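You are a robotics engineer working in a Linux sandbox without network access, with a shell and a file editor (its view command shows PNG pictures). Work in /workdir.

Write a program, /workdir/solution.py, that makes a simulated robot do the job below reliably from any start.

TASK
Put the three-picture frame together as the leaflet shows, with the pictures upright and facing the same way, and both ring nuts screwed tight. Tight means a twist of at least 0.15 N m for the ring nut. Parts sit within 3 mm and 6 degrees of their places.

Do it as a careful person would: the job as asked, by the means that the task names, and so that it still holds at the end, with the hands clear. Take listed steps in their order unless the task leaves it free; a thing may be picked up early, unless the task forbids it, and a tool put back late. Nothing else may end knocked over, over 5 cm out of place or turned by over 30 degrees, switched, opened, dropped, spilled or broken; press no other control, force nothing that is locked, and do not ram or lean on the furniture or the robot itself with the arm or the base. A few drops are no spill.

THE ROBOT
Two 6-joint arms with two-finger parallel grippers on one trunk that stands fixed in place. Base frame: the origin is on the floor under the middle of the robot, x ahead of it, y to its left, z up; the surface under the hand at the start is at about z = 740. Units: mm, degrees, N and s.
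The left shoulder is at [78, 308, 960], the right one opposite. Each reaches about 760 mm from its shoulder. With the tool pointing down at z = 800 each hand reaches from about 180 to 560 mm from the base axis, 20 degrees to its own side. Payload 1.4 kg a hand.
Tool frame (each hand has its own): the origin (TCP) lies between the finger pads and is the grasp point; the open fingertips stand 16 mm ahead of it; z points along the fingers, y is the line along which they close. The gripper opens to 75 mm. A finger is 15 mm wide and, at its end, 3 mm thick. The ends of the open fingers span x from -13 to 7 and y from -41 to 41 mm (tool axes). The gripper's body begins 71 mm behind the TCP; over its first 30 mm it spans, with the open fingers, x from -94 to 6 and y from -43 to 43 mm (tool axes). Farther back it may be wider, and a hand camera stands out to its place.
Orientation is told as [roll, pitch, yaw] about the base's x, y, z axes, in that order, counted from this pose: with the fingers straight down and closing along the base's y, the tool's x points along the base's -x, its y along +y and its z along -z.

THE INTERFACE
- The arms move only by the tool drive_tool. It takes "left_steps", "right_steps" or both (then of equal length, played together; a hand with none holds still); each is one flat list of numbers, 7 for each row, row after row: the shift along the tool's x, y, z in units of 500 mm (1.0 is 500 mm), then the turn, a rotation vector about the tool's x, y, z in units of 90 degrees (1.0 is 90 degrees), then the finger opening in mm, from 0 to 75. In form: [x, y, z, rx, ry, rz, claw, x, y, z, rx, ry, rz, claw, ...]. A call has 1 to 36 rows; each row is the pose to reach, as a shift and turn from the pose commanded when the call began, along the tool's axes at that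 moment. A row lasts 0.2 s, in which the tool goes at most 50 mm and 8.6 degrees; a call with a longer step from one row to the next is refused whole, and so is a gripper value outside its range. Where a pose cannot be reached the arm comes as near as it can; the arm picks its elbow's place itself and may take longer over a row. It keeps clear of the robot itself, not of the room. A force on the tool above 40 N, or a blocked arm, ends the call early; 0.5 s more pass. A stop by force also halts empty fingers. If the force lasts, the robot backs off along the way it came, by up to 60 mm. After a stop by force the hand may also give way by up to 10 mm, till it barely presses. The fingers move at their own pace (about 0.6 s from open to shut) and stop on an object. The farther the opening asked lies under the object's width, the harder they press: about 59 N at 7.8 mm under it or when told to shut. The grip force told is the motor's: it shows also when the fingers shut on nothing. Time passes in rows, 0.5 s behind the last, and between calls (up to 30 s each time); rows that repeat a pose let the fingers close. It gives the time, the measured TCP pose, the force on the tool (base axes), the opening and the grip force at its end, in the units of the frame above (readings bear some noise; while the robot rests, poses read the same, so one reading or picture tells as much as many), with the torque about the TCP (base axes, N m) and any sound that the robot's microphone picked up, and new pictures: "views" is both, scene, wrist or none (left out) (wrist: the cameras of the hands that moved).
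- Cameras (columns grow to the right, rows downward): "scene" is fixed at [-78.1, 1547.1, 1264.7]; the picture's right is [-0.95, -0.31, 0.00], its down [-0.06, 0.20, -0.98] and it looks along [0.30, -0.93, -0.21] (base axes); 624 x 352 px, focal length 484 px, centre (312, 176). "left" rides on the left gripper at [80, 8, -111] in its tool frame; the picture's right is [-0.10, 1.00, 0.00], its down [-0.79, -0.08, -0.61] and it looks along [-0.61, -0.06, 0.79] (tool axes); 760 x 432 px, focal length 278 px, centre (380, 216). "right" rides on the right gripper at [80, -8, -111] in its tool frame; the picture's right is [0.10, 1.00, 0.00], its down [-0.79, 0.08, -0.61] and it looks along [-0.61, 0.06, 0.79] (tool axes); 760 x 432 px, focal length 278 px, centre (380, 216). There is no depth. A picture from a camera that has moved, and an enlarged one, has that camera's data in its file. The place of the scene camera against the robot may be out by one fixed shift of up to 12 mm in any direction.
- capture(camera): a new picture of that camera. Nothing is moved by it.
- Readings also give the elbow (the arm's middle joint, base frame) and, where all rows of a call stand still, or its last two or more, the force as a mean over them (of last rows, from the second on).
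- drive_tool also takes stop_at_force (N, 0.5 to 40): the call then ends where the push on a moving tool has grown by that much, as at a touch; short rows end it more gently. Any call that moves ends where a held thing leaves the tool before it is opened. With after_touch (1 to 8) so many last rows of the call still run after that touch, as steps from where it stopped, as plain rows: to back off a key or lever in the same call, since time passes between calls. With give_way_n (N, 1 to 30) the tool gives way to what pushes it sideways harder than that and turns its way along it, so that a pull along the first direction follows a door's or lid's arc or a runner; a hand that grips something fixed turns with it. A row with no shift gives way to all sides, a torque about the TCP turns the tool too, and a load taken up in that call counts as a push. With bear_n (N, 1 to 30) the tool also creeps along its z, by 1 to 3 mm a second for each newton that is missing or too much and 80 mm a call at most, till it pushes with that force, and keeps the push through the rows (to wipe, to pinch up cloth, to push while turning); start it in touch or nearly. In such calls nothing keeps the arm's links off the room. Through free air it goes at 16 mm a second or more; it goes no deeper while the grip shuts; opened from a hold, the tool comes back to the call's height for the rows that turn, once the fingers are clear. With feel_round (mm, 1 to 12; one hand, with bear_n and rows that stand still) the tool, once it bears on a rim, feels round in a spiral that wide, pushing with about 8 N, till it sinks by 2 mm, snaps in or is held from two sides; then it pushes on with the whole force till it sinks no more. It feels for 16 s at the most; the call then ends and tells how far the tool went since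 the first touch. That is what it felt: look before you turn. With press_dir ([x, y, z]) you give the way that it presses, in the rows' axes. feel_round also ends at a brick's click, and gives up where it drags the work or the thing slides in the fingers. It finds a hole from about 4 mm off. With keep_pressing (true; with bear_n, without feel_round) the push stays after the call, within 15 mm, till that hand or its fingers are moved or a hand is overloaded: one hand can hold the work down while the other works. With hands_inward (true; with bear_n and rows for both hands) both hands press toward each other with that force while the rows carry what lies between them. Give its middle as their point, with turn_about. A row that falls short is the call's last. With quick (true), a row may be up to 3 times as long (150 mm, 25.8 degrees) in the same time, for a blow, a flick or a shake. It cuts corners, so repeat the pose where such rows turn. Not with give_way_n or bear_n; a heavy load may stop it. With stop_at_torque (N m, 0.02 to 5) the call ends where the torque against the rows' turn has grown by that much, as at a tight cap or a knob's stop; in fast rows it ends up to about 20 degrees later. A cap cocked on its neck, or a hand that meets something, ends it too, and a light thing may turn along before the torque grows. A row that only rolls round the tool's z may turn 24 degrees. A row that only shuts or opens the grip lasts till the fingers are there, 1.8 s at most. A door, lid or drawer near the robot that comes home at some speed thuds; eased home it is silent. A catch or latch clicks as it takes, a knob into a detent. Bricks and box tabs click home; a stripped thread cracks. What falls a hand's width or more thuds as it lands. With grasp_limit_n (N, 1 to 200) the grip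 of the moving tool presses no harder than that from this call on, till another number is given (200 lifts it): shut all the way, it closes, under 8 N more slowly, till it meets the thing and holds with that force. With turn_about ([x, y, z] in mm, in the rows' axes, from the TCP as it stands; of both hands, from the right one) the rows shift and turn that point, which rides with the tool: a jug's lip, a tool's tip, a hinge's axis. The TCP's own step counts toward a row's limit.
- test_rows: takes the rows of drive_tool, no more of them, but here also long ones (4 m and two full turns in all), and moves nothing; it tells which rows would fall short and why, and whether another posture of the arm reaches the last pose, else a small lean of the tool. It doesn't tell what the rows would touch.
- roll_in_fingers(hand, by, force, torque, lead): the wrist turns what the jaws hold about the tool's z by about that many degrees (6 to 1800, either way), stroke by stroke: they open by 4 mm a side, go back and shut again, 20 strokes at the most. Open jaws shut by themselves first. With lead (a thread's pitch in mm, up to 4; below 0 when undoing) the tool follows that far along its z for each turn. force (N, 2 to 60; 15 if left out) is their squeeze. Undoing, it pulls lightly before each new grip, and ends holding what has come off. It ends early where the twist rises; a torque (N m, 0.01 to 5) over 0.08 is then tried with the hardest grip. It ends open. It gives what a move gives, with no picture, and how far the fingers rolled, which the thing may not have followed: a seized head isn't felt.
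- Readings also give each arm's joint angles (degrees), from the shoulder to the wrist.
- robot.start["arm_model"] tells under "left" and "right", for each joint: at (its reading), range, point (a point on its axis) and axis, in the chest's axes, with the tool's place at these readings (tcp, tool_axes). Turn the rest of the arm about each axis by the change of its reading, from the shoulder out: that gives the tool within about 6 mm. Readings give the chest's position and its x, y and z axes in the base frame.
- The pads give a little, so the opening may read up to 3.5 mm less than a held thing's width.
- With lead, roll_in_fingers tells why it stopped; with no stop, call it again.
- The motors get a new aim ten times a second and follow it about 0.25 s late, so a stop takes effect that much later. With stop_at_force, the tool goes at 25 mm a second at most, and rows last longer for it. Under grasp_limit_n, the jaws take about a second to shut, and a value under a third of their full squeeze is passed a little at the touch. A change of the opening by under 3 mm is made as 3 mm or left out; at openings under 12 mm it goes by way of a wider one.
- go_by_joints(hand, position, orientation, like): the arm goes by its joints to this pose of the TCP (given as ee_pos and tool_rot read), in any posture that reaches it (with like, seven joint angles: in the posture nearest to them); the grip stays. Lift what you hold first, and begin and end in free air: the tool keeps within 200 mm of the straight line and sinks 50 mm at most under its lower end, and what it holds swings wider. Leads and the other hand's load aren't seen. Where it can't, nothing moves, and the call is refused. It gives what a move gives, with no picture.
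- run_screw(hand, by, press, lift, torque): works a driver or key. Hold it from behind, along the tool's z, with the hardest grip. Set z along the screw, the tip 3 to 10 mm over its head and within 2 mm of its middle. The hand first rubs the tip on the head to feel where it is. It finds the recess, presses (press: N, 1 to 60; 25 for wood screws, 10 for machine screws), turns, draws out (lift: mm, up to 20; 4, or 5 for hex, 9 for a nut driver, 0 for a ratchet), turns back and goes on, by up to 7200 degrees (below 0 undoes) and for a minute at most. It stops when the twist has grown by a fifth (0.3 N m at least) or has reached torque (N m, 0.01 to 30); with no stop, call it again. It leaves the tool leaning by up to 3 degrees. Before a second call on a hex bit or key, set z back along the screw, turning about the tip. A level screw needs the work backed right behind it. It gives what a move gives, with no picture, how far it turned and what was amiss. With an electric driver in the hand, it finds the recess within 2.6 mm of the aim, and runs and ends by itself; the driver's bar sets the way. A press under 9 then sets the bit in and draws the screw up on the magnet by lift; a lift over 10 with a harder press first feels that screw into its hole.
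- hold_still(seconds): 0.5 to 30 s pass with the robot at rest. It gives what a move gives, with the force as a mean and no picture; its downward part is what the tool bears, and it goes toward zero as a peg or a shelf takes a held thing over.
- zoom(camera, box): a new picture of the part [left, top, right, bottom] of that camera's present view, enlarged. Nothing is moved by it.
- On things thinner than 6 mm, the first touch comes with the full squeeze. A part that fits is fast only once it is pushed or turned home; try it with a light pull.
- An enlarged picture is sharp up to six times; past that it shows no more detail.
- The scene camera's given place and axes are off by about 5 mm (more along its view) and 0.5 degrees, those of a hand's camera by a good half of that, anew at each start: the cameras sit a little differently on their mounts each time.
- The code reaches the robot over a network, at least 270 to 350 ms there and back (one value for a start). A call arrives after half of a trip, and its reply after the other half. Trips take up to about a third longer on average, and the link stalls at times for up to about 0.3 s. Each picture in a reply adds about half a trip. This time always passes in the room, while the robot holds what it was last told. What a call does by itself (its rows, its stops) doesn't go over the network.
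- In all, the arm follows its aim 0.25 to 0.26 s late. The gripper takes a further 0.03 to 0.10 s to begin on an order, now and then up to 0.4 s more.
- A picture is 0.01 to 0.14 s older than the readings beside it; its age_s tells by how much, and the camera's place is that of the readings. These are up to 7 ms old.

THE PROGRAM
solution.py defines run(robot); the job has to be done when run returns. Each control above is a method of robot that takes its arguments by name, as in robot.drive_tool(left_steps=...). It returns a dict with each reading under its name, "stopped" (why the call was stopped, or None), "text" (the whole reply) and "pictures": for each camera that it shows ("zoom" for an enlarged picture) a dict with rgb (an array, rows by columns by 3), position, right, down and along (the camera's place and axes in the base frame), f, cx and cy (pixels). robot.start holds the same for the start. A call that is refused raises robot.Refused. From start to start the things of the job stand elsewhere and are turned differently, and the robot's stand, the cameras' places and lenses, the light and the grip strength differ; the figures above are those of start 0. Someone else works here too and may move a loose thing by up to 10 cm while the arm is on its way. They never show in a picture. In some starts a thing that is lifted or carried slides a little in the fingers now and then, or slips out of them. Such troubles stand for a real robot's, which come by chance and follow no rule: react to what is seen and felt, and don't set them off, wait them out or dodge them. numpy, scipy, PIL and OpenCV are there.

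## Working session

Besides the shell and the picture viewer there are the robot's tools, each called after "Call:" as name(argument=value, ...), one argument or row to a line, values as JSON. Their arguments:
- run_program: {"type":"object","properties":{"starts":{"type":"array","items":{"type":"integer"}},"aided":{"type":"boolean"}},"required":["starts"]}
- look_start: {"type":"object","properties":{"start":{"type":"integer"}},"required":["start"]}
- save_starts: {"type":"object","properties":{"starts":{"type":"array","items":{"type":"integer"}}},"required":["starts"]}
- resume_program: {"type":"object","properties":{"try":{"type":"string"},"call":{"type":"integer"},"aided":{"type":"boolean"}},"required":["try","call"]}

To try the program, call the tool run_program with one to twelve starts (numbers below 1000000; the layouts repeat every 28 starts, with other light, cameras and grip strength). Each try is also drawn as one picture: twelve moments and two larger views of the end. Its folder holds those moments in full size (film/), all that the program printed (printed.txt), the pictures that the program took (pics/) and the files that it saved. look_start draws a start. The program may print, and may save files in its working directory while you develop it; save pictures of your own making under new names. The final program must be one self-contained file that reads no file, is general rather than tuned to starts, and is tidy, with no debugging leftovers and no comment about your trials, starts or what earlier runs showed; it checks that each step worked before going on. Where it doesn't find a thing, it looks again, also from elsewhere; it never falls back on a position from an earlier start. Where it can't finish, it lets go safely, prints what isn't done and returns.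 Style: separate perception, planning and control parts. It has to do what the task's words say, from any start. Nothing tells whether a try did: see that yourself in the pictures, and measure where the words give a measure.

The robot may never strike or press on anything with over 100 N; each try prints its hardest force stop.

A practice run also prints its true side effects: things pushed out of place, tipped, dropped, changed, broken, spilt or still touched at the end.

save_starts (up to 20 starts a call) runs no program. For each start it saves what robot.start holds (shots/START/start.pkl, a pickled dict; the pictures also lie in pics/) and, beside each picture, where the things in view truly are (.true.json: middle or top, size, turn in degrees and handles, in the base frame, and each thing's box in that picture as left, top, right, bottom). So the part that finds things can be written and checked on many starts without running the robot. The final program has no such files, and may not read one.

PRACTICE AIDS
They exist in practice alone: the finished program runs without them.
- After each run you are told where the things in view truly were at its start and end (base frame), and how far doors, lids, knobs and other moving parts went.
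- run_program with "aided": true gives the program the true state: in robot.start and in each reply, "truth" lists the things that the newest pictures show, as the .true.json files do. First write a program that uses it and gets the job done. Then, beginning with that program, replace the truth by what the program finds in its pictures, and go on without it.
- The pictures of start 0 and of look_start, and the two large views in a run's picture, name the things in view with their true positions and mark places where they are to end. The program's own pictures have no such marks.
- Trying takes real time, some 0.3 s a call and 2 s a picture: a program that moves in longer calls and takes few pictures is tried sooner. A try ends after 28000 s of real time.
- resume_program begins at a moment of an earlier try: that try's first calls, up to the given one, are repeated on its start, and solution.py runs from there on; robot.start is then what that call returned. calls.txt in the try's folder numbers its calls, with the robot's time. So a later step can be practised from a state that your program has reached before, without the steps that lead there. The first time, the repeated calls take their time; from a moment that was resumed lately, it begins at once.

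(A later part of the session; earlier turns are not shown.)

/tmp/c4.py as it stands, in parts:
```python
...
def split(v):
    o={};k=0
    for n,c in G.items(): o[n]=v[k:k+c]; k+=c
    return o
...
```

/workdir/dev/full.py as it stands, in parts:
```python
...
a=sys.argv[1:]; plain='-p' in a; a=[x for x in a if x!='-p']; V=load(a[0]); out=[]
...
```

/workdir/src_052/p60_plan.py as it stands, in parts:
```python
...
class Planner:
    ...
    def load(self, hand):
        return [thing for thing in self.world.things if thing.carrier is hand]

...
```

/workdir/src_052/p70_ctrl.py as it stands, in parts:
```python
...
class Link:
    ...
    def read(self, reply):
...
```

```bash
cd /workdir && python3 - <<'E'
import pickle,numpy as np
L=pickle.load(open('runs/052_start128/log.pkl','rb'))
np.set_printoptions(precision=2,suppress=True,linewidth=200)
for e in L:
    c=e['call']
    if 818<=c<=858:
        print(c,e['side'][0],'q',np.array(e['q']).round(1),'F',np.array(e['F']).round(1),'M',np.array(e['M']).round(2),'w',e['w'],'g',e['g'])
E
ls runs/052_start128/ runs/052_start128/film; ls runs/052_start128/pics | awk -F_ '$1>=815 && $1<=860' | grep png
```

```text
818 r q [ 40.7  52.4  47.9  69.  108.8  74.6] F [-3.3 -4.2 -0.8] M [ 0.05 -0.03  0.05] w 43.8 g 0.1
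820 r q [ 36.3  52.3  48.2  68.8  71.3 -62.2] F [-2.4 -1.5 -1. ] M [ 0.02 -0.02 -0.03] w 43.8 g 0.0
821 r q [ 36.2  52.6  47.9  68.5  70.6 -62.6] F [-4.  -1.7  0. ] M [-0.07 -0.03  0.02] w 15.3 g 53.7
822 r q [ 36.7  50.5  51.8  63.4  72.5 -51.7] F [6.3 4.3 2.1] M [0.18 0.   0.07] w 15.3 g 54.0
823 r q [ 37.   47.7  56.9  57.7  74.9 -41.2] F [8.5 5.3 1.7] M [0.1  0.06 0.08] w 15.3 g 54.2
824 r q [ 37.2  46.3  59.8  54.   77.5 -31.1] F [5.8 4.7 1.5] M [-0.07 -0.01  0.02] w 15.3 g 54.2
825 r q [ 37.6  45.2  61.9  51.1  80.6 -21.2] F [5.6 3.2 1.7] M [0.01 0.   0.07] w 15.3 g 54.2
826 r q [ 37.9  44.   64.   48.7  84.  -11.1] F [ 1.5  0.9 -0.2] M [ 0.01 -0.05  0.08] w 15.3 g 54.0
827 r q [38.3 43.9 64.4 47.9 87.5 -1.3] F [2.8 1.9 1.8] M [-0.08  0.    0.08] w 15.3 g 54.1
828 r q [38.7 43.5 65.  47.4 91.3  8.6] F [5.5 4.7 1. ] M [-0.1   0.05  0.12] w 15.3 g 53.9
829 r q [39.1 43.7 64.7 47.9 94.8 18.3] F [-1.7 -1.4  0.1] M [ 0.03 -0.06  0.09] w 15.3 g 53.8
830 r q [39.5 44.5 63.2 49.8 98.3 28.1] F [3.1 1.9 0.4] M [0.02 0.01 0.13] w 15.3 g 53.9
831 r q [ 39.8  45.2  61.8  52.1 101.6  38. ] F [-6.4 -5.9 -1.5] M [ 0.02 -0.05  0.1 ] w 15.3 g 53.7
832 r q [ 40.1  47.1  58.4  56.  104.3  47.7] F [-0.4 -1.1 -0.8] M [ 0.16 -0.1   0.2 ] w 15.3 g 53.7
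833 r q [ 40.3  49.1  54.7  60.6 106.7  58. ] F [-6.  -8.1 -0.9] M [ 0.31 -0.12  0.22] w 15.3 g 53.8
834 r q [ 40.4  51.7  49.7  66.1 108.5  68. ] F [-5.2 -7.1 -1.4] M [ 0.15 -0.12  0.25] w 15.3 g 53.8
835 r q [ 40.5  52.6  47.9  68.4 109.3  72.8] F [ 0.6 -1.8  0.1] M [ 0.04 -0.1   0.31] w 15.3 g 54.3
836 r q [ 40.5  53.2  46.8  69.2 109.3  74.7] F [-0.3 -1.  -0.6] M [-0.02 -0.04  0.05] w 44.4 g 0.1
838 r q [ 36.1  52.2  48.6  68.6  71.1 -62.7] F [-7.1 -4.7 -1.9] M [-0.01 -0.05 -0.04] w 44.4 g 0.1
839 r q [ 36.   52.7  47.6  69.1  71.  -62.6] F [-3.4 -1.4  0.4] M [-0.08  0.02  0.01] w 22.5 g 54.3
840 r q [ 36.7  49.6  53.2  63.1  73.  -53.5] F [7.  3.7 3.1] M [-0.04  0.06  0.37] w 22.5 g 53.7
841 r q [ 36.9  47.7  56.8  58.1  75.2 -42.7] F [2.3 1.3 1.9] M [ 0.05 -0.05  0.18] w 22.2 g 54.2
842 r q [ 37.3  46.   60.   53.2  77.9 -31. ] F [8.5 6.6 1.4] M [-0.03 -0.01  0.01] w 21.3 g 54.5
843 r q [ 37.7  44.6  63.   49.5  81.1 -19.7] F [5.9 3.  1.1] M [ 0.01 -0.03 -0.21] w 19.5 g 54.0
844 r q [ 38.1  44.2  63.8  48.3  84.2 -11.5] F [6.1 4.7 0.1] M [ 0.   -0.05  0.2 ] w 14.7 g 54.2
845 r q [38.3 43.5 65.1 46.9 87.3 -2.3] F [ 5.2  3.5 -0.4] M [-0.02  0.    0.22] w 14.7 g 54.0
846 r q [38.8 43.5 65.1 46.9 91.   7.2] F [ 0.  -0.9 -1. ] M [ 0.1  -0.02  0.3 ] w 14.7 g 53.8
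847 r q [39.2 43.5 65.  47.6 94.5 16.9] F [-2.5 -4.4 -0.9] M [ 0.11 -0.03  0.31] w 14.7 g 54.0
848 r q [39.6 44.1 63.8 49.5 97.8 26.8] F [-5.6 -6.1 -3.4] M [ 0.16 -0.02  0.41] w 15.0 g 54.1
849 r q [ 40.   45.   62.   52.2 101.3  37.6] F [-3.  -3.7  0.8] M [0.04 0.   0.23] w 15.0 g 54.0
850 r q [ 40.1  46.7  58.8  56.  104.3  47.7] F [-4.4 -5.2 -1.9] M [ 0.05 -0.05  0.19] w 14.7 g 54.6
851 r q [ 40.4  48.4  55.7  60.2 107.2  58.1] F [-5.2 -6.5 -1.5] M [ 0.1  -0.02  0.18] w 14.1 g 54.1
854 r q [ 40.3  50.5  51.1  65.3 109.6  68.9] F [-1.1 -0.5 -0.9] M [-0.01 -0.01  0.01] w 43.8 g 0.0
856 l q [-28.3   0.7  97.7  80.7  90.3 -28.2] F [-0.7  0.9  0.5] M [ 0.   -0.02  0.  ] w 28.5 g 0.1
857 r q [ 40.3  50.5  51.1  65.3 109.6  68.9] F [-0.3 -0.9 -1. ] M [-0.01 -0.02  0.05] w 43.8 g 0.0
858 r q [ 40.   53.   34.8  78.7 109.5  68.8] F [-8.7 -7.6 -2.5] M [ 0.03 -0.06 -0.02] w 43.8 g 0.0
runs/052_start128/:
c111.pkl
c157.pkl
c204.pkl
c253.pkl
c296.pkl
c335.pkl
c377.pkl
c518.pkl
c566.pkl
c645.pkl
c709.pkl
c81.pkl
c937.pkl
calls.txt
film
film.png
log.pkl
notes.txt
pics
printed.txt
solution.py
views.pkl

runs/052_start128/film:
00_0s.png
01_51s.png
02_118s.png
03_224s.png
04_357s.png
05_552s.png
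06_802s.png
07_992s.png
08_1227s.png
09_1595s.png
10_1971s.png
11_2364s.png
818_zoom.png
823_zoom.png
829_zoom.png
834_zoom.png
839_zoom.png
847_zoom.png
```

```bash
cd /workdir && grep -n 'nut z 86.8\|STOP 852' runs/052_start128/notes.txt; awk '/nut z 86.87/{f=1} f{print} /TROUBLE c855/{exit}' runs/052_start128/notes.txt | cut -c1-200 | grep -v twist; cat dev/full.py | head -30; cat dev/crop.py | head -40
```

```text
1059:  nut z 86.87 slip 5 1 ([465.0, 11.0, 882.0], -12.0, 0) ([465.0, -131.0, 856.0], 90.0, 0)
1077:  nut z 86.80 slip -23 1 ([465.0, 11.0, 882.0], -170.0, 0) ([465.0, -130.0, 856.0], 90.0, 0)
1090:STOP 852 stopped in row 2 (right hand): the held thing left the tool; the commanded pose is now the measured one
  nut z 86.87 slip 5 1 ([465.0, 11.0, 882.0], -12.0, 0) ([465.0, -131.0, 856.0], 90.0, 0)
  v744 r foot rail z2.2 sup 0.96 11  [0.71 0.64 -0.31 -0.10 0.03 0.53] sd [1.50 1.40 1.40 0.30 0.40 0.30] 0.2s
  v745 r head rail z2.2 sup 0.85 51  [-0.18 0.48 0.05 0.24 0.32 0.04] sd [0.70 0.50 1.20 0.30 0.40 0.30] 0.2s
  v746 r ring nut z2.2 sup 0.87 51  [0.22 0.14 0.34 -0.27 -0.41 -23.47] sd [0.50 0.40 0.70 0.70 0.70 18.00] 0.1s
  nut z 86.80 slip -23 1 ([465.0, 11.0, 882.0], -170.0, 0) ([465.0, -130.0, 856.0], 90.0, 0)
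STOP 852 stopped in row 2 (right hand): the held thing left the tool; the commanded pose is now the measured one
  v747 r foot rail z2.2 sup 0.57 9  [-1.61 -2.34 0.31 -0.15 0.27 -0.15] sd [1.50 1.40 1.40 0.30 0.40 0.30] 0.1s
  v748 r head rail z2.2 sup 0.30 49 LOST [1.63 -0.97 1.60 0.49 0.53 0.36] sd [0.70 0.50 1.20 0.30 0.40 0.30] 0.1s
  v749 r ring nut z2.2 sup 0.22 66 LOST [-0.17 -0.18 5.00 0.57 -2.14 14.21] sd [0.90 0.50 1.20 0.80 0.80 18.00] 0.1s
TROUBLE c855 the ring nut is not seen on its rod
# whole views: python3 dev/full.py [-p] run ids...
exec(open('/workdir/dev/crop.py').read().split("if __name__")[0] if False else open('/workdir/src/off.py').read().split("if __name__")[0])
a=sys.argv[1:]; plain='-p' in a; a=[x for x in a if x!='-p']; V=load(a[0]); out=[]
for i in map(int,a[1:]):
    v=V[i]; sh=shot_of(v); img=np.ascontiguousarray(sh.rgb).copy()
    for u in V:
        if u['call']==v['call'] and not plain:
            for e in sh.project(apply(u['seen'],visible_pieces(shape_of(u),u['seen'],sh,u['blockers'],8)[0])):
                cv2.line(img,tuple(np.rint(e[0]*16).astype(int)),tuple(np.rint(e.mean(0)*16).astype(int)),(0,255,0) if u['found'] else (255,0,0),1,cv2.LINE_AA,4)
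    img=np.ascontiguousarray(img[::-1,::-1]); cv2.putText(img,'v%d'%i,(4,18),0,.6,(255,0,255),2); out.append(img)
tile(out,2)
# crops around a view's body: python3 dev/crop.py run half_mm ids...
exec(open('/workdir/src/off.py').read().split("if __name__")[0])
def crop(V,i,mm=30,size=460,plain=False,centre=None):
    v=V[i]; sh=shot_of(v); c=apply(v['seen'],(0,0,5) if centre is None else centre); p=sh.project(c); h=mm*sh.f/c[2]; K=size/(2*h)
    M=np.array([[K,0,size/2-K*p[0]],[0,K,size/2-K*p[1]]]); img=cv2.warpAffine(np.ascontiguousarray(sh.rgb),M,(size,size),flags=cv2.INTER_CUBIC)
    for u in V:
        if u['call']==v['call'] and not plain:
            for e in sh.project(apply(u['seen'],visible_pieces(shape_of(u),u['seen'],sh,u['blockers'],8)[0])):
                e=e@M[:,:2].T+M[:,2]; cv2.line(img,tuple(np.rint(e[0]*16).astype(int)),tuple(np.rint(e.mean(0)*16).astype(int)),(0,255,0) if u['found'] else (255,0,0),1,cv2.LINE_AA,4)
    img=np.ascontiguousarray(img[::-1,::-1]); cv2.putText(img,'v%d'%i,(4,18),0,.6,(255,0,255),2); return img
if __name__=='__main__' and sys.argv[0].endswith('crop.py'):
    a=sys.argv[1:]; plain='-p' in a; a=[x for x in a if x!='-p']; V=load(a[0]); tile([crop(V,int(i),float(a[1]),plain=plain) for i in a[2:]],3)
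```

View /workdir/runs/052_start128/film.png

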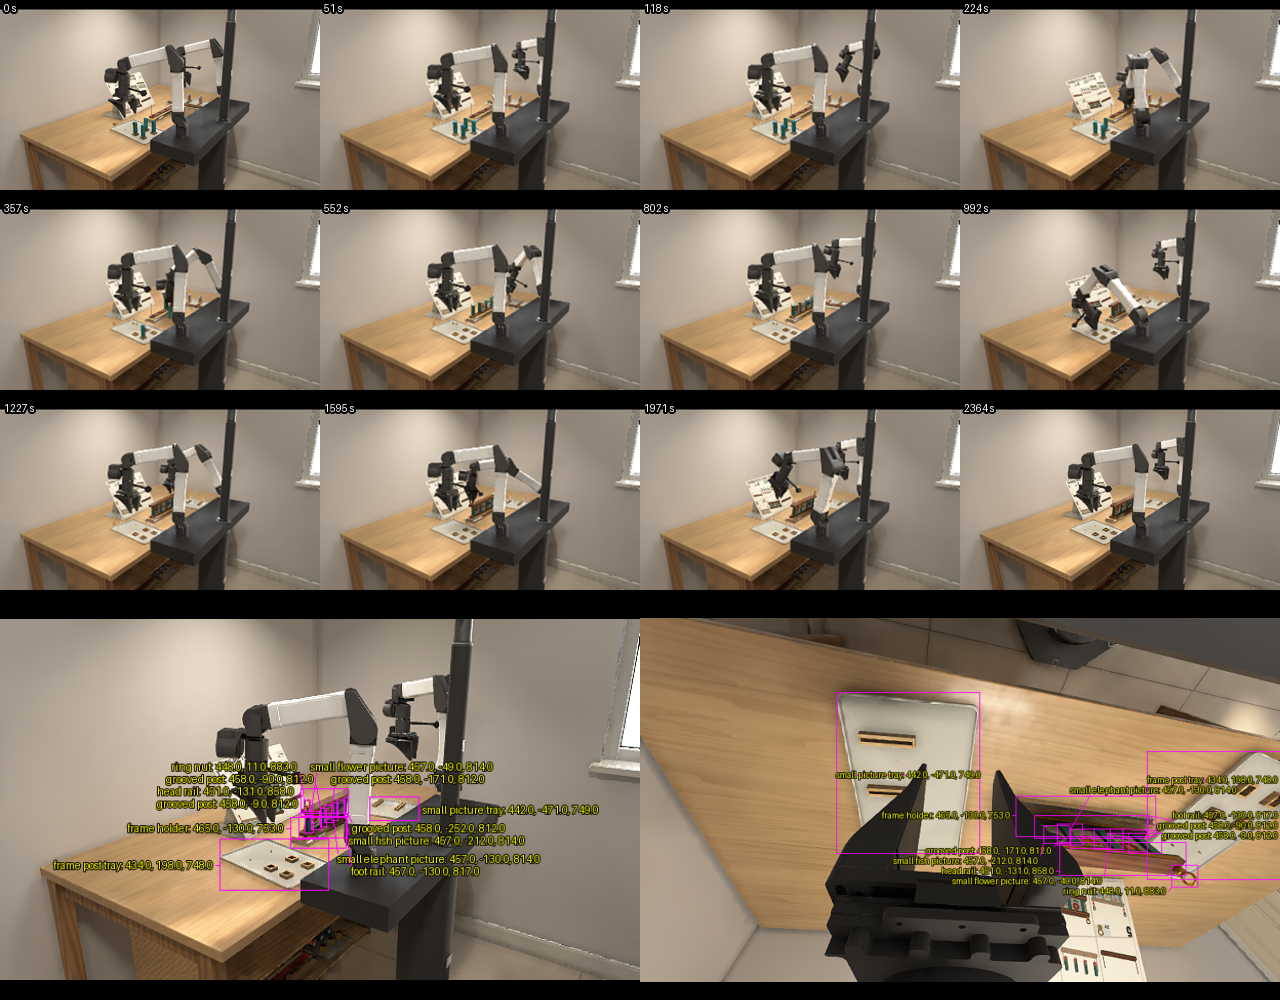

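```bash
cd /workdir && python3 dev/full.py runs/052_start128 743 746 749 && python3 - <<'E'
from PIL import Image
print(Image.open('/workdir/view/a.png').size)
E
```

```text
(1520, 864)
```

View /workdir/view/a.png

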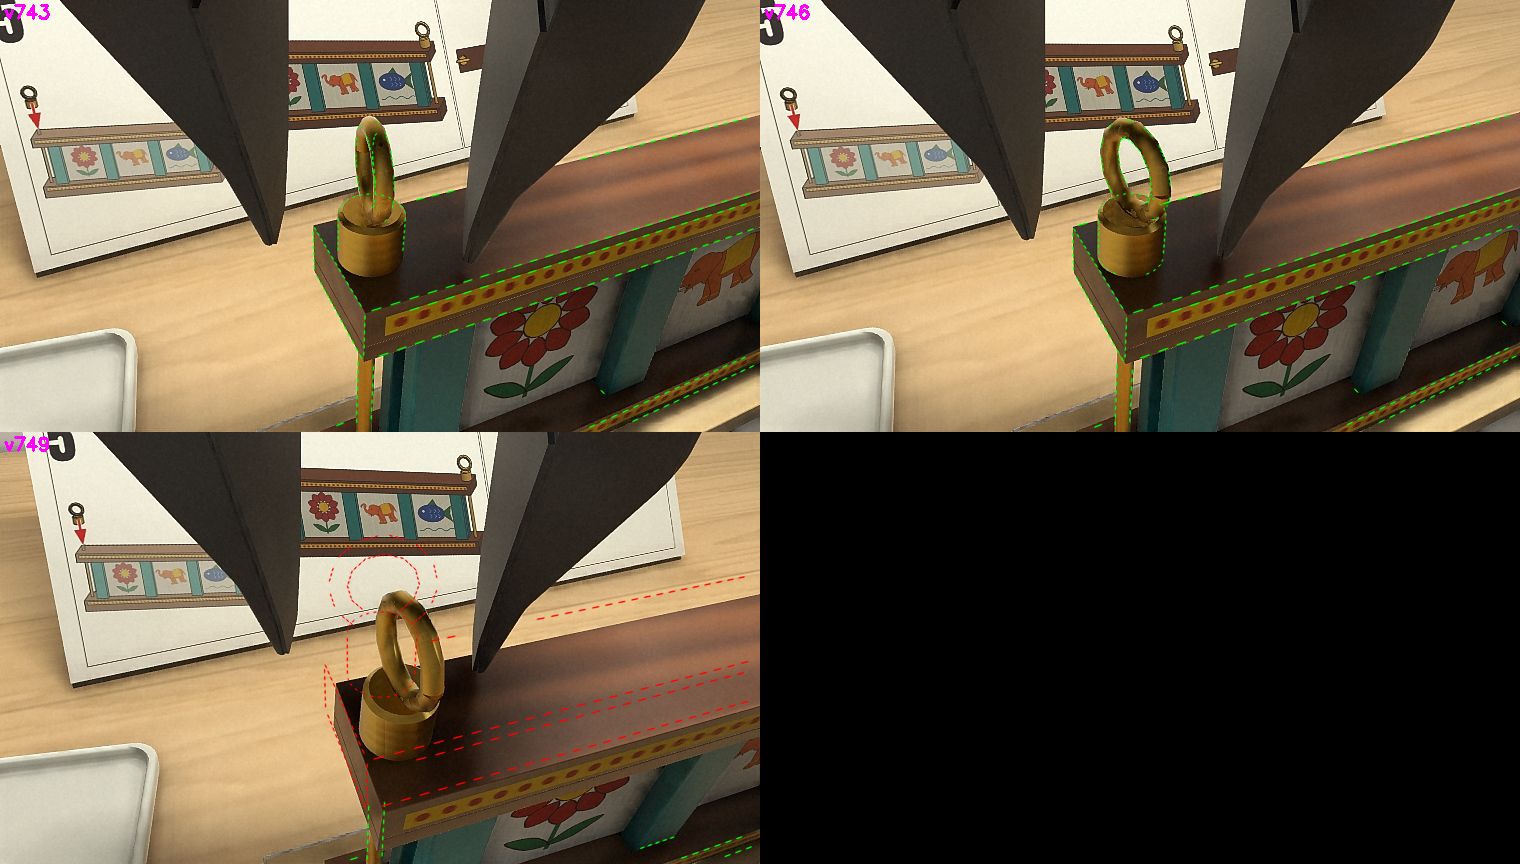

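```bash
cd /workdir && cat > dev/twists.py <<'E'
import sys,re,glob,pickle,numpy as np
for d in sorted(sum([glob.glob('runs/%s_*'%a) for a in sys.argv[1:]],[])):
    try: T=open(d+'/notes.txt').read().split('\n'); L=pickle.load(open(d+'/log.pkl','rb'))
    except Exception as e: continue
    done=[(int(m.group(1)),m.group(2)) for l in T for m in [re.match(r'DONE c(\d+) t\d+ (.*)',l)] if m]
    for (a,_),(b,name) in zip(done,done[1:]):
        if 'tighten' not in name: continue
        S=[];cur=None
        for e in L:
            if a<e['call']<=b:
                if e['g']>10:
                    if cur is None: cur=[];S.append(cur)
                    cur.append(e)
                else: cur=None
        out=[]
        for s in S[-2:]:
            k=max(0,next((i for i,e in enumerate(s) if e['M'][2]>0.16),len(s))-2)
            out.append(' '.join('%d'%round(e['M'][2]*100)+('' if i and abs(e['w']-s[k+i-1]['w'])<0.5 else '(%.0f)'%e['w']) for i,e in enumerate(s[k:])))
        base=np.median([e['M'][2] for s in S for e in s[1:]]) if S else 0
        print(d[5:],name[15:16],'b%.2f'%base,' | '.join(out))
E
python3 dev/twists.py 046 047 048 050 052 | cut -c1-170
```

```text
046_start103 l b0.08 5(15) 10 | 6(15) 7 37 44 52
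046_start103 r b0.10 9(15) 9 | 11(15) 13 18 16 21 26 31 32 37 40 42 49
046_start85 l b0.09 12(15) 15 17 26 29 40 44 | 6(21) 55
046_start85 r b0.11 8(15) 12 17 17 14 17 15 18 21 18 20 25 28 33 34 38 40 | -2(15) 44 50
046_start87 l b0.08 12(15) 14 | 2(15) 16 21 33 40 42 49
046_start87 r b0.10 13(22) 12 17 18 18 16 18 17 21 22 | 0(22) 18 28 29 26 37 33 28 9(22) -17(20) -2(15) 16(15) 18(14) -6(3)
046_start88 l b0.10 12(15) 16 19 | 2(15) 21 27 43 39 51
046_start88 r b0.11 15(15) 15 | -1(15) 17 20 22 20 25 20 25 26 27 29 36 35 44 42 27 8 23 43
046_start90 l b0.08 8(15) 8 | 9(15) 10 20 47
046_start90 r b0.11 14(15) 11 | 2(23) 16 24 27 32 34 37 23 5(21) -18(20) 5(15) 27 29 37
046_start96 l b0.10 10(22) 12 | 9(15) 14 17 28 40 33 16 27 37 45
046_start96 r b0.11 14(15) 11 17 17 13 6 17 14 19 18 18 19 19 21 25 24 27 30 | 1(15) 34 36 42 49
046_start98 l b0.07 8(15) 5 | 8(15) 9 45
046_start98 r b0.11 12(23) 11 | 13(23) 13 21 17 25 28 28 34 15(22) -3(20) 3(16) 14(15) 23 32 27
046_start99 l b0.09 12(15) 10 | 7(15) 8 43 38 48
046_start99 r b0.11 13(15) 12 17 | -7(15) 23 20 28 26 36 39 26 11(15) 31 41 45
047_start100 l b0.09 13(22) 13 20 17 | -5(16) 19 21 17 25 36 38 42 47
047_start100 r b0.12 6(22) 11 17 16 14 14 17 15 15 13 20 | 14(22) 16 17 23 22 26 29 25 32 35 40 45
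047_start101 l b0.09 13(15) 16 | -7(15) 7 17 19 21 32 42 45
047_start101 r b0.10 15(15) 9 17 16 16 12 16 14 | -4(15) 19 21 20 23(15) 23 20 23 30 33 36 38 43 49
047_start102 l b0.09 8(22) 14 18 | -5(15) 9 18 22 13(15) 24 30 41 48
047_start102 r b0.11 15(22) 16 17 13 20 18 15 19 21 21 22 23 23 26 | 2(22) 31 30 36 41 50
047_start84 l b0.09 7(15) 8 | 13(15) 14 19 36 42 47
047_start84 r b0.11 13(15) 12 17 17 14 16 20 20 22 20 24 27 24 27 32 | 1(15) 37 41 44 53
047_start89 l b0.08 6(15) 4 | 12(15) 12 19 32 35 31 38 28 12 23(15) 40 47
047_start89 r b0.11 12(22) 13 20 16 14 14 20 21 18 14 20 19 19 21 29 | -6(22) 24 28 29 15 -6(21) 8(15) 9 29 25 32 38 42 36 15 13(15) 33 33 46
047_start92 l b0.09 7(15) 10 | 5(15) 10 17 18 22 34 42 55
047_start92 r b0.12 13(15) 13 18 18 | -11(15) 20 19 15 19 23 21 21 30 33 33 28 36 42 44 47
047_start94 l b0.08 12(15) 14 | -2(15) 17 25 31 40 40 51
047_start94 r b0.10 11(22) 11 | 10(22) 13 17 15 15 13 -10(20) 16(15) 22 13 23 30 37 43 49
047_start97 l b0.07 8(15) 7 | -1(15) 15 22 24 27 37 51
047_start97 r b0.11 11(15) 14 18 14 16 15 18 16 17 16 | -7(15) 14 20 27 24 26 18 28 36 34 46
048_start100 l b0.08 6(15) 3 | 9(15) 14 20 22 28 35 39 44 52
048_start100 r b0.12 15(16) 15 19 19 19 17 21 17 19 18 21 14 25 25 26 | 0(15) 35 43 46
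048_start112 l b0.10 9(16) 13 17 7 13 17 18 21 24(15) 32 | -6(15) 18(15) 34 38 46
048_start112 r b0.11 14(15) 14 18 15 13 16 18 20 18 19 23 26 25 33 | 0(15) 33 40 42 46
048_start113 l b0.08 13(15) 16(15) 23 | -2(15) 21 29 38 41 42 53
048_start113 r b0.12 16(15) 15 20 19 20 20 22 25 24 28 37 36 41 | 0(15) 48
048_start115 l b0.08 8(15) 8 | -2(15) 13 20 22 33 41 47
048_start115 r b0.11 -4(15) 17 14 17 15 20 14 15 15 17 17 24 19 28 29 31 29 39 36 | -2(15) 34 50
048_start117 l b0.09 7(15) 3 | 10(15) 9 17 21 28 35 41 42 48
048_start117 r b0.11 15(15) 14 17 16 10 14 15 14 17 18 | 11(15) 7 17 18 20 21 23 24 26 31 23 39 42 42 41 23 14 34
048_start119 l b0.09 11(15) 13 | -6(15) 25 25 38 40 54
048_start119 r b0.11 13(15) 14 17 16 9 17 20 20 19 20 23 27 34 30 33 40 36 34 | -4(16) 17 13(15) 33 41(15) 46
048_start124 l b0.10 15(15) 14 | 2(16) 22 18 34 42 54
048_start124 r b0.11 12(22) 13 18 15 19 16 13 | 0(22) 18 13 16 17 22 23 26 27 28 37 28 41 50
048_start86 l b0.09 6(15) 7 | 11(15) 13 17 17 19 27 32 49
048_start86 r b0.11 15(15) 14 20 18 21 24 25 28 29 31 | -2(15) 37 47
048_start93 l b0.08 6(15) 9 | 12(15) 14 25 33 35 38 16 11(15) 20 38 45
048_start93 r b0.10 13(15) 9 | 12(15) 16 21 24 28 37 40 45
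048_start94 l b0.07 10(15) 7 19 20 | -2(15) 29 36 48
048_start94 r b0.10 14(15) 13 21 25 18 | -7(15) 27 35 37 48
050_start114 l b0.09 8(15) 7 | 11(15) 15 20 25 35 42 48
050_start114 r b0.11 15(15) 13 17 18 13 20 17 18 21 18 | -10(15) 20 19 23 25 30 33 39 37 49
050_start116 l b0.10 13(15) 14 18 | 0(15) 26 32 39 42 52
050_start116 r b0.10 13(15) 13 | 16(15) 15 17 23 16 20 25 22 25 30 33 38 40 50
050_start118 l b0.08 10(15) 5 | 10(15) 7 34 30 21 32 45
050_start118 r b0.12 12(22) 6 | 13(15) 9 18 19 21 19 23 35 29
050_start120 l b0.08 5(15) 10 | -1(15) 9 20 28 24 39 47
050_start120 r b0.11 9(15) 8 17 14 12 8 12 11 18 13 11 14 8 16 17 19 18 | 13(15) 15 20 19 19 21 24 21 29 29 35 37 45
050_start121 l b0.07 6(15) 5 | 15(15) 14 25 39 41 37(15) 24 14 22(15) 40 40 37 55
050_start121 r b0.10 12(15) 12 | -5(15) 12 19 27 35 38 45
050_start122 l b0.08 9(15) 16 24 | 3(15) 19 32 34 44 49
050_start122 r b0.10 16(15) 16 20 | 3(15) 28 35 49
050_start123 l b0.08 11(15) 9 | -1(15) 15 24 24 30 47
050_start123 r b0.10 16(15) 16 17 18 19 22 19 25 22 | 22(16) 36 41 48
050_start125 l b0.07 12(15) 13 28 29 35 | 0(15) 40 51
050_start125 r b0.12 14(15) 16 17 15 12 16 19 | -3(15) 14 21 19 20 21 20 25 22 27 33 33 40 45
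050_start126 l b0.07 6(15) 7 | 9(15) 7 40 44 50
050_start126 r b0.11 11(15) 10 | 12(15) 16 18 17 24 26 25 30 16 32 35 40 48
052_start128 l b0.08 1(22) 37 18 1(21) -21(20) 20(15) 22 30 31 41 23 19 18(14) | 5(21) 47
052_start129 l b0.09 6(15) 8 | 12(15) 13 18 22 21 33 43 53
052_start129 r b0.12 13(16) 12 | 14(16) 15 19 20 20 23 17 25 26 30 30 36 37 48
052_start130 l b0.08 4(16) 10 | 10(16) 14 19 27 40 43 60
052_start130 r b0.13 12(16) 16 18 13 20 15 21 16 20 23 27 28 29 | 4(16) 32 35 45
052_start131 l b0.08 13(15) 11 | 9(15) 8 29 31 42 45
052_start131 r b0.10 8(15) 13 20 15 11 15 17 24 21 28 35 36 | 0(15) 35 38 51
052_start141 l b0.08 12(22) 13 | 14(15) 14 24 24 30 36 44 41 28 14 21 42
052_start141 r b0.11 13(15) 16 20 14 12 15 22 17 22 25 24 26 26 37 34 43 | 6(16) 43 45
052_start143 l b0.08 9(15) 7 | -2(15) 20 26 24 31 47
052_start143 r b0.10 16(22) 14 21 | 0(22) 23 20 24 23 30 30 38 47
052_start147 l b0.09 9(22) 12 18 1(16) 23 27 31 25 | -6(15) 31 40 37 41 50
052_start147 r b0.11 -6(15) 18 16 12 19 16 20 15 18 17 22 17(15) 23 25 26 29 37 39 38 | 5(15) 44 43 34 18 24(15) 40 48
052_start149 l b0.08 8(15) 9 | 16(15) 15 20 25 37 46
052_start149 r b0.10 10(15) 12 | 16(16) 13 19 19 28 36 41 48
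052_start152 l b0.09 9(15) 11 | 12(15) 14 24 25 27 37 49
052_start152 r b0.11 12(15) 15 20 22 22 18 | -2(15) 20 20 26 22 29 33 32 42 43 47
052_start155 l b0.08 4(15) 7 | -6(15) 10 17 40 47
052_start155 r b0.10 9(15) 10 18 19 22 22 | -3(15) 29 36 38 46
```

```bash
cd /workdir && cat src/p80_skills.py src/p85_survey.py src/p99_run.py
```

```text
# ======================================================================================================================
# Control: skills
# ======================================================================================================================

Lookout = namedtuple("Lookout", "hand joints")
SHUT = 1.5
# Where one try after another is aimed, in units of the tolerance, in case the pictures mislead a little.
DITHER = 1.3 * np.array([(0, 0), (0, 0), (0, 0), (1, 0), (-1, 0), (0, 1), (0, -1), (0, 0)])


def sparing_step(J, miss):
    """The step that mends most of a miss with the fewest joints, since each joint that moves adds its own error."""
    count = J.shape[1]
    masks = lattice(*[(0, 1)] * count)[1:]
    steps = np.array([-np.linalg.solve((J * mask).T @ (J * mask) + 0.05 * np.eye(count), (J * mask).T @ miss) for mask in masks])
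    return np.clip(steps[np.argmin(np.linalg.norm(miss + steps @ J.T, axis=1) + 0.3 * masks.sum(1))], -3, 3)


class Worker:
    """Looks at things, takes them, carries them and lowers them into places."""

    def __init__(self, robot):
        self.world = Map()
        self.link, self.planner = Link(robot, self.world), Planner(self.world)
        self.left, self.right = self.hands = tuple(self.world.hands.values())
        self.arms = {hand: Arm(self.link, hand) for hand in self.hands}
        self.eyes = {hand: Eye(self.link, hand) for hand in self.hands}
        self.move, self.home, self.taken, self.shunned = None, None, None, []

    def other(self, hand):
        return self.left if hand is self.right else self.right

    def go(self, hand, q):
        self.arms[hand].follow(self.planner.route(hand, q))

    def park(self, hand):
        q = joints_for(hand.side, shift(260, -430 * SENSE[hand.side], 1000) @ FINGERS_DOWN)
        if np.abs(q - hand.joints).max() > 3:
            self.go(hand, q)

    def calibrate(self, hand):
        """Finds where the camera sits on the hand, from the fingers that it sees."""
        for opening in (30, 48):
            self.arms[hand].set_jaws(opening)
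            shot = self.eyes[hand].shoot(apply(hand.pose, [(0, -opening / 2, 5), (0, opening / 2, 5)]))
            self.eyes[hand].fit(shot, hand, finger_shape(hand.opening))

    def look(self, hand, thing, *others, frame=None, margin=10.0):
        """Fits a thing, and others with it, in the closest picture of it (or of the points `frame`) that the camera
        gives from where it is. Returns the share of its outline that is there; nought unless it was found, along
        with one of the others at least."""
        shot = self.eyes[hand].shoot(apply(thing.pose, thing.kind.balls[:, :3]) if frame is None else frame, margin)
        around = [self.eyes[hand].fit(shot, body).found for body in others]
        fit = self.eyes[hand].fit(shot, thing)
        return fit.support * (fit.found and (any(around) or not others))

    def look_from(self, lookouts, frames, thing, *others, margin=10.0):
        """The same for several frames from each lookout; a lookout without joint angles is where its hand is."""
        def way(lookout):
            return 0 if lookout.joints is None else np.abs(lookout.joints - lookout.hand.joints).max()

        found = []
        for lookout in sorted(lookouts, key=way):
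            if way(lookout) > 3:
                self.go(*lookout)
            found.append(any([self.look(lookout.hand, thing, *others, frame=frame, margin=margin) for frame in frames]))
        return found

    def approach(self, hand, thing, grip):
        """Brings the open fingers around a thing; returns by how much they miss the grip."""
        arm = self.arms[hand]

        def tool(back=0.0):
            return stance(thing) @ grip.tool @ shift(z=-back)

        self.park(self.other(hand))
        arm.set_jaws(grip.opening, 1)
        self.go(hand, hand.joints_for(tool(45)))
        self.shunned.append(tool())
        least = 0.68 if thing.kind is HEAD else 0.5     # half of a rail's outline fits any long edge
        if self.look(hand, thing, margin=15) < least:
            self.world.loosen(thing, spread([3] * 3, [3] * 3))
            if self.look(hand, thing, margin=25) < least:
                raise Trouble(f"the {thing.kind.name} is not where it was")
        room = min((grip.opening - grip.width) / 2 - 1.5, 3.0)
        for tries in range(7):
            arm.glide(tool(22), pace=8, learn=0.7)
            self.look(hand, thing)
            note('  near', offset(tool(22), hand.pose))
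            if abs(offset(hand.pose, tool(22))[1]) < room + 0.08 * tries:
                break
            arm.glide(tool(40), pace=10, learn=0)
        arm.glide(shift(z=-grip.sink) @ tool(), pace=7, learn=0)
        high = (hand.pose - tool())[2, 3]
        if 1.7 < high < 5:
            arm.dip((high + grip.sink) / (hand.pose - hand.tool_at(hand.joints + np.eye(6)[1]))[2, 3])
            note('  lower', high, (hand.pose - tool())[2, 3])
        return offset(tool(), hand.pose)

    def take(self, hand, thing, grip):
        arm, miss = self.arms[hand], self.approach(hand, thing, grip)
        if miss[2] < -4.5:
            note('take', thing.kind.name, hand.side, 'miss', miss)
            raise Trouble(f"the fingers do not get around the {thing.kind.name}")
        for rider in self.world.things:
            if rider.carrier is thing:
                self.world.hand_over(rider, None)
        self.home, self.taken = thing.pose, hand.pose
        tool = inv(thing.pose) @ stance(thing) @ grip.tool @ nudge(miss * (1, 0, 1, 0, 1, 0))
        arm.set_jaws(0, 2)
        note('take', thing.kind.name, hand.side, 'miss', miss, 'width', hand.opening)
        if grip.width == RING_WIDTH and 2.5 < hand.opening < 5:     # the ring has rolled, and is held by its faces
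            tool = turn(2, 90) @ tool
        elif not max(grip.width - 5, SHUT) < hand.opening < grip.width + 1.5:
            raise Trouble(f"the {thing.kind.name} is not in the fingers")
        doubt = spread(2, 1, 2, 5, 8, 5) if thing.kind is NUT else spread(1, 0.3, 1, 0.4, 1.5, 0.4)
        self.world.put(thing, inv(tool), recast(doubt, tool), hand)
        arm.glide(shift(z=25) @ hand.pose, pace=8, learn=0)
        self.check_hold(thing)
        self.shunned.pop()

    def drag(self, nut, grips):
        """Hooks the fingertips into the ring of a lying nut that is hard to grip, and draws it into the open."""
        hand, hook, way = self.planner.best_drag(nut, grips)
        arm = self.arms[hand]
        self.park(self.other(hand))
        arm.set_jaws(0, 1)
        self.go(hand, hand.joints_for(shift(z=35) @ stance(nut) @ hook.tool))
        for height in (22, 16, -hook.sink):
            if not self.look(hand, nut, margin=15) and height > 20:
                raise Trouble("the ring nut is not where it was")
            arm.glide(shift(z=height) @ stance(nut) @ hook.tool, learn=0.7 * (height > 0))
            note('  hook', height, hand.pose[:3, 3] - (stance(nut) @ hook.tool)[:3, 3])
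        arm.glide(pose(way) @ shift(z=-hook.sink) @ stance(nut) @ hook.tool, pace=4, learn=0)
        note('  dragged', way, hand.pose[:3, 3] - (stance(nut) @ hook.tool)[:3, 3])
        self.world.put(nut, pose(way) @ nut.pose, spread([10] * 3, [30] * 3))
        arm.glide(shift(z=35) @ hand.pose, pace=8, learn=0)
        arm.set_jaws(WIDEST, 1)

    def check_hold(self, thing, *others, lookouts=(), frames=(None,)):
        """Looks at a thing in the fingers, where it may have slid."""
        if thing.carrier.opening < SHUT:
            raise Trouble(f"the {thing.kind.name} has slipped out of the fingers")
        for slide, margin in ((spread(0.3, 0.05, 0.3, 0.1, 0.5, 0.1), 10), (spread(4, 0.3, 4, 1, 8, 1), 25)):
            self.world.loosen(thing, recast(slide, inv(thing.place)))
            found = self.look_from(lookouts or [Lookout(thing.carrier, None)], frames, thing, *others, margin=margin)
            if all(found):
                break
        if not any(found):
            raise Trouble(f"the {thing.kind.name} is not seen where it should be")

    def carry(self, thing, place):
        self.go(thing.carrier, thing.carrier.joints_for(place @ inv(thing.place)))

    def let_go(self, thing, opening):
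        hand = thing.carrier
        self.world.hand_over(thing, None)
        self.world.loosen(thing, spread([1] * 3, [1] * 3))
        self.arms[hand].set_jaws(opening, 3)
        self.arms[hand].glide(hand.pose @ shift(z=-40), pace=10, learn=0)

    def put_down(self, thing, place, opening):
        """Lowers a thing till it is stopped, and tries a little to the side where that happens too early."""
        arm = self.arms[thing.carrier]
        self.carry(thing, shift(z=20) @ place)
        for aside in 2 * DITHER[2:7]:
            if aside.any():
                arm.glide(shift(z=10) @ thing.carrier.pose, shift(*aside, 20) @ place @ inv(thing.place), learn=0)
            with suppress(Trouble):
                self.check_hold(thing)
            for depth in (5, 9, 13):
                arm.glide(shift(*aside, -depth) @ place @ inv(thing.place), pace=4, learn=0)
                note('put down', depth, thing.pose[:3, 3] - place[:3, 3])
                if thing.pose[2, 3] - place[2, 3] > 2.5 - depth:
                    break
            if thing.pose[2, 3] - place[2, 3] < 6:
                break
        self.let_go(thing, opening)

    def put_back(self, thing, opening):
        """Lets go of a thing with the hand just where it took it, however the thing lies in the fingers."""
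        hand = thing.carrier
        self.world.put(thing, inv(self.taken) @ self.home, np.eye(6), hand)
        self.carry(thing, shift(z=20) @ self.home)
        self.arms[hand].glide(self.taken, pace=4, learn=0)
        self.let_go(thing, opening)

    def fetch(self, thing, grips, goals, spots=()):
        """Gets a thing into a hand in such a way that it can be brought to one of the goals."""
        for _ in range(5):
            if thing.carrier is None:
                self.move = move = self.planner.next_move(thing, grips, goals, spots, self.shunned)
                note('move', thing.kind.name, '%.2f' % move.cost, move.hand.side, 'lean %.0f' % (180 - tilt_of(move.grip.tool)), move.grip.width, move.place[:3, 3], move.final)
                if not np.isfinite(move.cost):
                    break
                self.take(move.hand, thing, move.grip)
            if self.move.final:
                costs = [np.abs(offset(stack([goal])[0], self.move.place)).max() / 300 for goal in goals]
                return self.move._replace(place=self.planner.easiest(thing, self.move.grip, goals, costs))
            turns, spots = np.arange(-30, 31, 10), [spot for spot in spots if np.abs(offset(spot, self.move.place)).max() > 5]
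            places = pose(self.move.place[:3, 3]) @ turn(2, turns) @ pose(R=self.move.place[:3, :3])
            self.put_down(thing, self.planner.easiest(thing, self.move.grip, places, np.abs(turns) / 15), self.move.grip.opening)
            self.world.loosen(thing, spread([1] * 3, [2] * 3))
            self.look(self.move.hand, thing)
        raise Trouble(f"no way was found to take the {thing.kind.name}")

    def held(self):
        """The thing that is in the fingers, if any. One that has slipped out is taken off the map."""
        thing = next((thing for thing in self.world.things if isinstance(thing.carrier, Hand)), None)
        if thing and thing.carrier.opening < SHUT:
            self.world.remove(thing)
            return None
        return thing

    def caught(self, thing):
        """Whether a held thing is still among others, so that it would drag them along."""
        return self.planner.clearance(thing.pose[None], thing.kind.balls, [thing])[0] < 0

    def draw_clear(self, hand):
        """Takes a hand straight up, till it is clear of everything along with what it holds."""
        poses = shift(z=np.arange(0.0, 121, 10)) @ hand.pose
        poses = poses[np.minimum.accumulate(np.isfinite(hand.joints_for(poses)).all(1))]
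        clear = np.flatnonzero(self.planner.room(hand, hand.joints_for(poses)) > 15) if len(poses) else []
        if len(poses) > 1 and 0 not in clear:
            self.arms[hand].glide(poses[clear[0] if len(clear) else -1], pace=8, learn=0)

    def aim(self, thing, base, place, points, look, within, height=8.0):
        """Hovers a held thing over its pose `place` on `base`, such that a dip of the shoulder brings its `points`
        `within` so many mm (along x and y) of where they are then. `look()` brings the map up to date.
        Returns the degrees of dip for each mm, and the height that the thing hovers at."""
        hand = thing.carrier
        arm, joints = self.arms[hand], [0, 1, 2, 5][:2 + len(points)]

        def misses(q):
            now, lower = (apply(inv(base.pose) @ hand.tool_at(q + dip * np.eye(6)[1]) @ thing.place, points) for dip in (0, 1))
            away = now - apply(place, points)
            aside = (away - (lower - now) * away[:, 2:] / (lower - now)[:, 2:])[:, :2]
            return np.r_[(aside / within).ravel(), (away[:, 2].min() - height) / 3], (now - lower)[:, 2].mean()

        def askew():
            now = inv(base.pose) @ thing.pose
            return np.abs(offset(place, now)[3:]).max() > 2.5 or np.ptp(apply(now, points)[:, 2]) > 6

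        for trims in range(24):
            if trims == 0 or askew():
                arm.glide(*(base.pose @ shift(z=np.array([height + 10, height + 2])) @ place @ inv(thing.place)),
                          about=apply(thing.place, points).mean(0), learn=0.7)
                note('  level', offset(base.pose @ place, thing.pose)[3:], arm.centre)
            else:
                miss = misses(hand.joints)[0]
                J = np.array([misses(hand.joints + 0.1 * np.eye(6)[k])[0] - miss for k in joints]).T / 0.1
                arm.trim(np.eye(6)[joints].T @ sparing_step(J, miss))
            if trims == 0 or trims % 5 == 4 or np.abs(misses(hand.joints)[0]).max() < 1 + 0.06 * trims:
                look()
            miss, sink = misses(hand.joints)
            note('  aim', trims, miss[:-1].reshape(-1, 2).ravel() * np.tile(within, len(points)), 'h %.1f' % (height + 3 * miss[-1]), offset(base.pose @ place, thing.pose)[3:])
            if np.abs(miss).max() < 1 + 0.06 * trims and not askew():
                return 1 / sink, height + 3 * miss[-1]
        raise Trouble(f"the {thing.kind.name} cannot be brought over its place")

    def peck(self, thing, base, place, points, look, within, depth, tries=0):
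        """Aims, and dips to `depth` mm below the place. Returns the degrees of dip for each mm."""
        rate, height = self.aim(thing, base, shift(*DITHER[tries] * within) @ place, points, look, within)
        self.arms[thing.carrier].dip(rate * (height + depth))
        note('  PECK c%d' % CALLS[0], *(apply(inv(base.pose) @ thing.pose, points) - apply(place, points)))
        return rate

    def lower(self, thing, base, places, about=(0, 0, 0), pace=4.0):
        self.arms[thing.carrier].glide(*(base.pose @ stack(places) @ inv(thing.place)), about=apply(thing.place, about), pace=pace, learn=0)
# ======================================================================================================================
# Control: taking stock of the table
# ======================================================================================================================

class Surveyor(Worker):
    """Looks over the table, from one outlook after another, till all things of the job are on the map."""
    STOCK = {FOOT: 1, LEAFLET: 1, HEAD: 1, POST: 4, CARD: 3, TRAY: 2, NUT: 2}
    # For the left hand, and mirrored for the right one: the TCP's place, its forward lean and its yaw.
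    OUTLOOKS = (((330, 90, 1010, 18, -10), (300, 340, 1020, 12, 0), (350, 280, 1000, 28, 0)),
                ((420, 200, 960, 15, -20), (280, 430, 980, 25, -15), (430, 300, 960, 20, 0)),
                ((270, 200, 990, 0, 0), (360, 20, 980, 10, -25), (300, 480, 1000, 10, 20), (400, 420, 980, 30, 10)))

    def __init__(self, robot):
        super().__init__(robot)
        self.strayed, self.bar, self.fallen = set(), 0.0, []

    def every(self, kind):
        return [thing for thing in self.world.things if thing.kind is kind]

    def missing(self):
        return [kind for kind, count in self.STOCK.items() if len(self.every(kind)) < count]

    def loose(self, kind):
        """The things of a kind that are not yet part of the frame."""
        return [thing for thing in self.every(kind) if not isinstance(thing.carrier, Thing)]

    def survey(self):
        """Forgets what stands on the table, apart from the frame, and finds it anew. Poor fits and fallen parts are
        taken only after the first outlooks have shown nothing better."""
        for thing in [thing for thing in self.world.things if thing.carrier is None and thing.kind not in (FOOT, HOLDER)]:
            self.world.remove(thing)
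        self.shunned, self.strayed = self.shunned[-6:], set(self.hands)
        for outlooks, self.bar, self.fallen in zip(self.OUTLOOKS, (0.75, 0.7, 0.0), ([], FALLEN, FALLEN)):
            for hand in self.hands:
                for x, y, z, lean, yaw in outlooks:
                    if self.missing() or outlooks is self.OUTLOOKS[0]:
                        side = -SENSE[hand.side]
                        self.go(hand, joints_for(hand.side, shift(x, side * y, z) @ turn(2, side * yaw) @ turn(1, -lean) @ FINGERS_DOWN))
                        self.scan(hand)
                self.park(hand)
        self.strayed.clear()
        for thing in self.loose(POST) + self.loose(CARD) + self.loose(HEAD):
            if tilt_of(thing.pose) < 45:
                self.world.rests(thing, (0, 0, 0), self.floor_under(thing), 0.5)

    def floor_under(self, thing):
        return TABLE + 5 * any(np.all(np.abs(apply(inv(tray.pose), thing.pose[:3, 3])[:2]) < (160, 100)) for tray in self.every(TRAY))

    def inspect(self, thing):
        """Finds a small thing anew from close by, along with what is around it."""
        point = apply(thing.pose, thing.kind.middle)
        hand = self.left if point[1] > 0 else self.right
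        self.park(self.other(hand))
        self.world.remove(thing)
        known = self.every(thing.kind)
        for wanted in ((0.5, 0, -1), (0.4, 0.7, -1), (0.4, -0.7, -1)):
            self.go(hand, self.planner.viewpoint(hand, point, 260, wanted, 50))
            self.scan(hand)
            if self.every(thing.kind) != known:
                return self.every(thing.kind)[-1]
        raise Trouble(f"the {thing.kind.name} is not where it was")

    def scan(self, hand):
        """Checks the large things that are known in the hand's whole picture, and looks for the missing ones.
        The foot rail comes first, since all else is placed against it."""
        shot = self.eyes[hand].shoot()
        overview = Overview(shot, hand.camera)
        if hand in self.strayed:
            if not (self.orient(hand, overview) if self.every(FOOT) else self.seek(hand, overview, CLUES[FOOT])):
                return
            self.strayed.remove(hand)
        for thing in [thing for kind in (FOOT, HEAD, POST, TRAY, LEAFLET) for thing in self.every(kind) if kind is not POST or thing.carrier is None]:
            if np.linalg.norm(thing.pose[:3, 3] - hand.camera[:3, 3]) < Overview.RANGE:
                self.eyes[hand].fit(shot, thing)
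        for clue in [*CLUES.values(), *self.fallen]:
            self.seek(hand, overview, clue)

    def orient(self, hand, overview):
        """Ties a hand to the frame, though either of them may be far from where the map has it."""
        foot, clue, memory = self.every(FOOT)[0], CLUES[FOOT], self.world.memory()
        parts = [thing for kind in (HEAD, FOOT, POST) for thing in self.every(kind) if foot in (thing, thing.carrier)]

        def trial(ground):
            self.world.recall(memory)
            if ground is not None:
                if foot.carrier:
                    self.world.loosen(foot.carrier, spread(60, 60, 0, 0, 0, 15))
                self.world.glimpsed(foot, hand, ground @ clue.rests[0], 1.3 * clue.step, clue.spin)
            fits = [self.eyes[hand].fit(overview.shot, part) for part in parts]
            note('ORIENT', hand.side, ground is not None and ground[:2, 3], *['%.2f/%d' % (fit.support, fit.pieces) for fit in fits])
            share = sum(fit.support * fit.pieces for fit in fits) / (sum(fit.pieces for fit in fits) + 4)
            return share * any(fit.found for fit in fits) - 0.05 * (ground is not None)

        grounds, scores = [None], [trial(None)]
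        while len(grounds) < 4 and max(scores) < 0.72:
            self.world.recall(memory)
            ground = overview.guess(clue, hand.camera, self.world.blockers(hand)[:2], grounds[1:])
            if ground is None:
                break
            grounds.append(ground)
            scores.append(trial(ground))
        self.world.recall(memory)
        return max(scores) > 0.6 and trial(grounds[np.argmax(scores)]) > 0.6

    def seek(self, hand, overview, clue):
        """Looks closely at the likely places for things of a kind; tells whether all of them are known then."""
        tried = []
        while clue.kind in self.missing() and len(tried) < 8:
            ground = self.guess(hand, overview, clue, tried)
            if ground is None:
                break
            tried.append(ground)
            self.discover(hand, clue, ground)
        return clue.kind not in self.missing()

    def guess(self, hand, overview, clue, tried):
        """The likeliest place for a thing that is neither tried nor taken by a known thing."""
        back, base = inv(hand.camera), next(iter(self.every(clue.base)), None)
        if base:
            known = self.every(clue.kind)
        else:
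            known = [thing for thing in self.world.things
                     if thing.kind not in (TRAY, PEG) and (clue.kind is NUT or thing.carrier not in self.every(TRAY))]
        blockers = self.world.blockers(hand)[:2] + [(back @ thing.pose, thing.kind.bounds, 3.0) for thing in known]
        taken = tried + [thing.pose for thing in self.every(TRAY) if clue.kind is TRAY]
        return overview.guess(clue, hand.camera, blockers, taken, base)

    def suppose(self, hand, clue, ground, rest):
        """Puts a thing on the map as it was glimpsed, with the holder, collar or stand that it comes in."""
        doubt = spread(1000, 1000, clue.give, clue.sway, clue.sway, 300)
        thing = self.world.add(clue.kind, ground @ rest, recast(doubt, inv(rest)))
        self.world.glimpsed(thing, hand, thing.pose, 1.3 * clue.step, clue.spin)
        if clue.kind in SUPPORTS and tilt_of(rest) < 45:
            self.world.add(SUPPORTS[clue.kind], np.eye(4), 1e-4 * np.eye(6), thing)
        return thing

    def discover(self, hand, clue, ground):
        """Looks closely at a place where a thing may be, and keeps the thing on the map if its outline is there."""
        eye, kind, fits = self.eyes[hand], clue.kind, []
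        shot = eye.shoot(np.concatenate([apply(ground @ rest, corners_of(box)) for rest in clue.rests for box in kind.bounds]))
        for rest in clue.rests:
            thing = self.suppose(hand, clue, ground, rest)
            fits.append(eye.trial(shot, thing))
            self.world.remove(thing)
        fit, rest = max(zip(fits, clue.rests), key=lambda pair: pair[0].found * pair[0].support * pair[0].pieces / (pair[0].pieces + 10))
        note_discovery(hand, kind, shot, ground, fit, fits, hand.camera @ fit.seen @ inv(rest), self.world.blockers(hand))
        if fit.found and fit.support > max(clue.support, self.bar) and fit.pieces >= clue.pieces:
            turned = yaw_of(inv(ground) @ hand.camera @ fit.seen @ inv(rest))
            thing = self.suppose(hand, clue, ground @ turn(2, turned), rest)
            self.world.saw(thing, hand, fit, kind.shape.error)
            if kind is CARD:
                thing.hue = art_hue(shot, fit.seen)
            if kind is TRAY:
                for fixture, place in LEFT_FIXTURES if thing.pose[1, 3] > 0 else RIGHT_FIXTURES:
                    self.world.add(fixture, turn(2, 180 * (thing.pose[0, 0] < 0)) @ place, 1e-4 * np.eye(6), thing)


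def run(robot):
    job = Assembly(robot)
    steps = job.steps()
    while steps and job.attempt(steps[0][1]):
        step_done(job, steps[0][0])
        steps.pop(0)
    job.leave()
    print("Not done: " + "; ".join(name for name, _ in steps) + "." if steps else "The frame is put together.")
```

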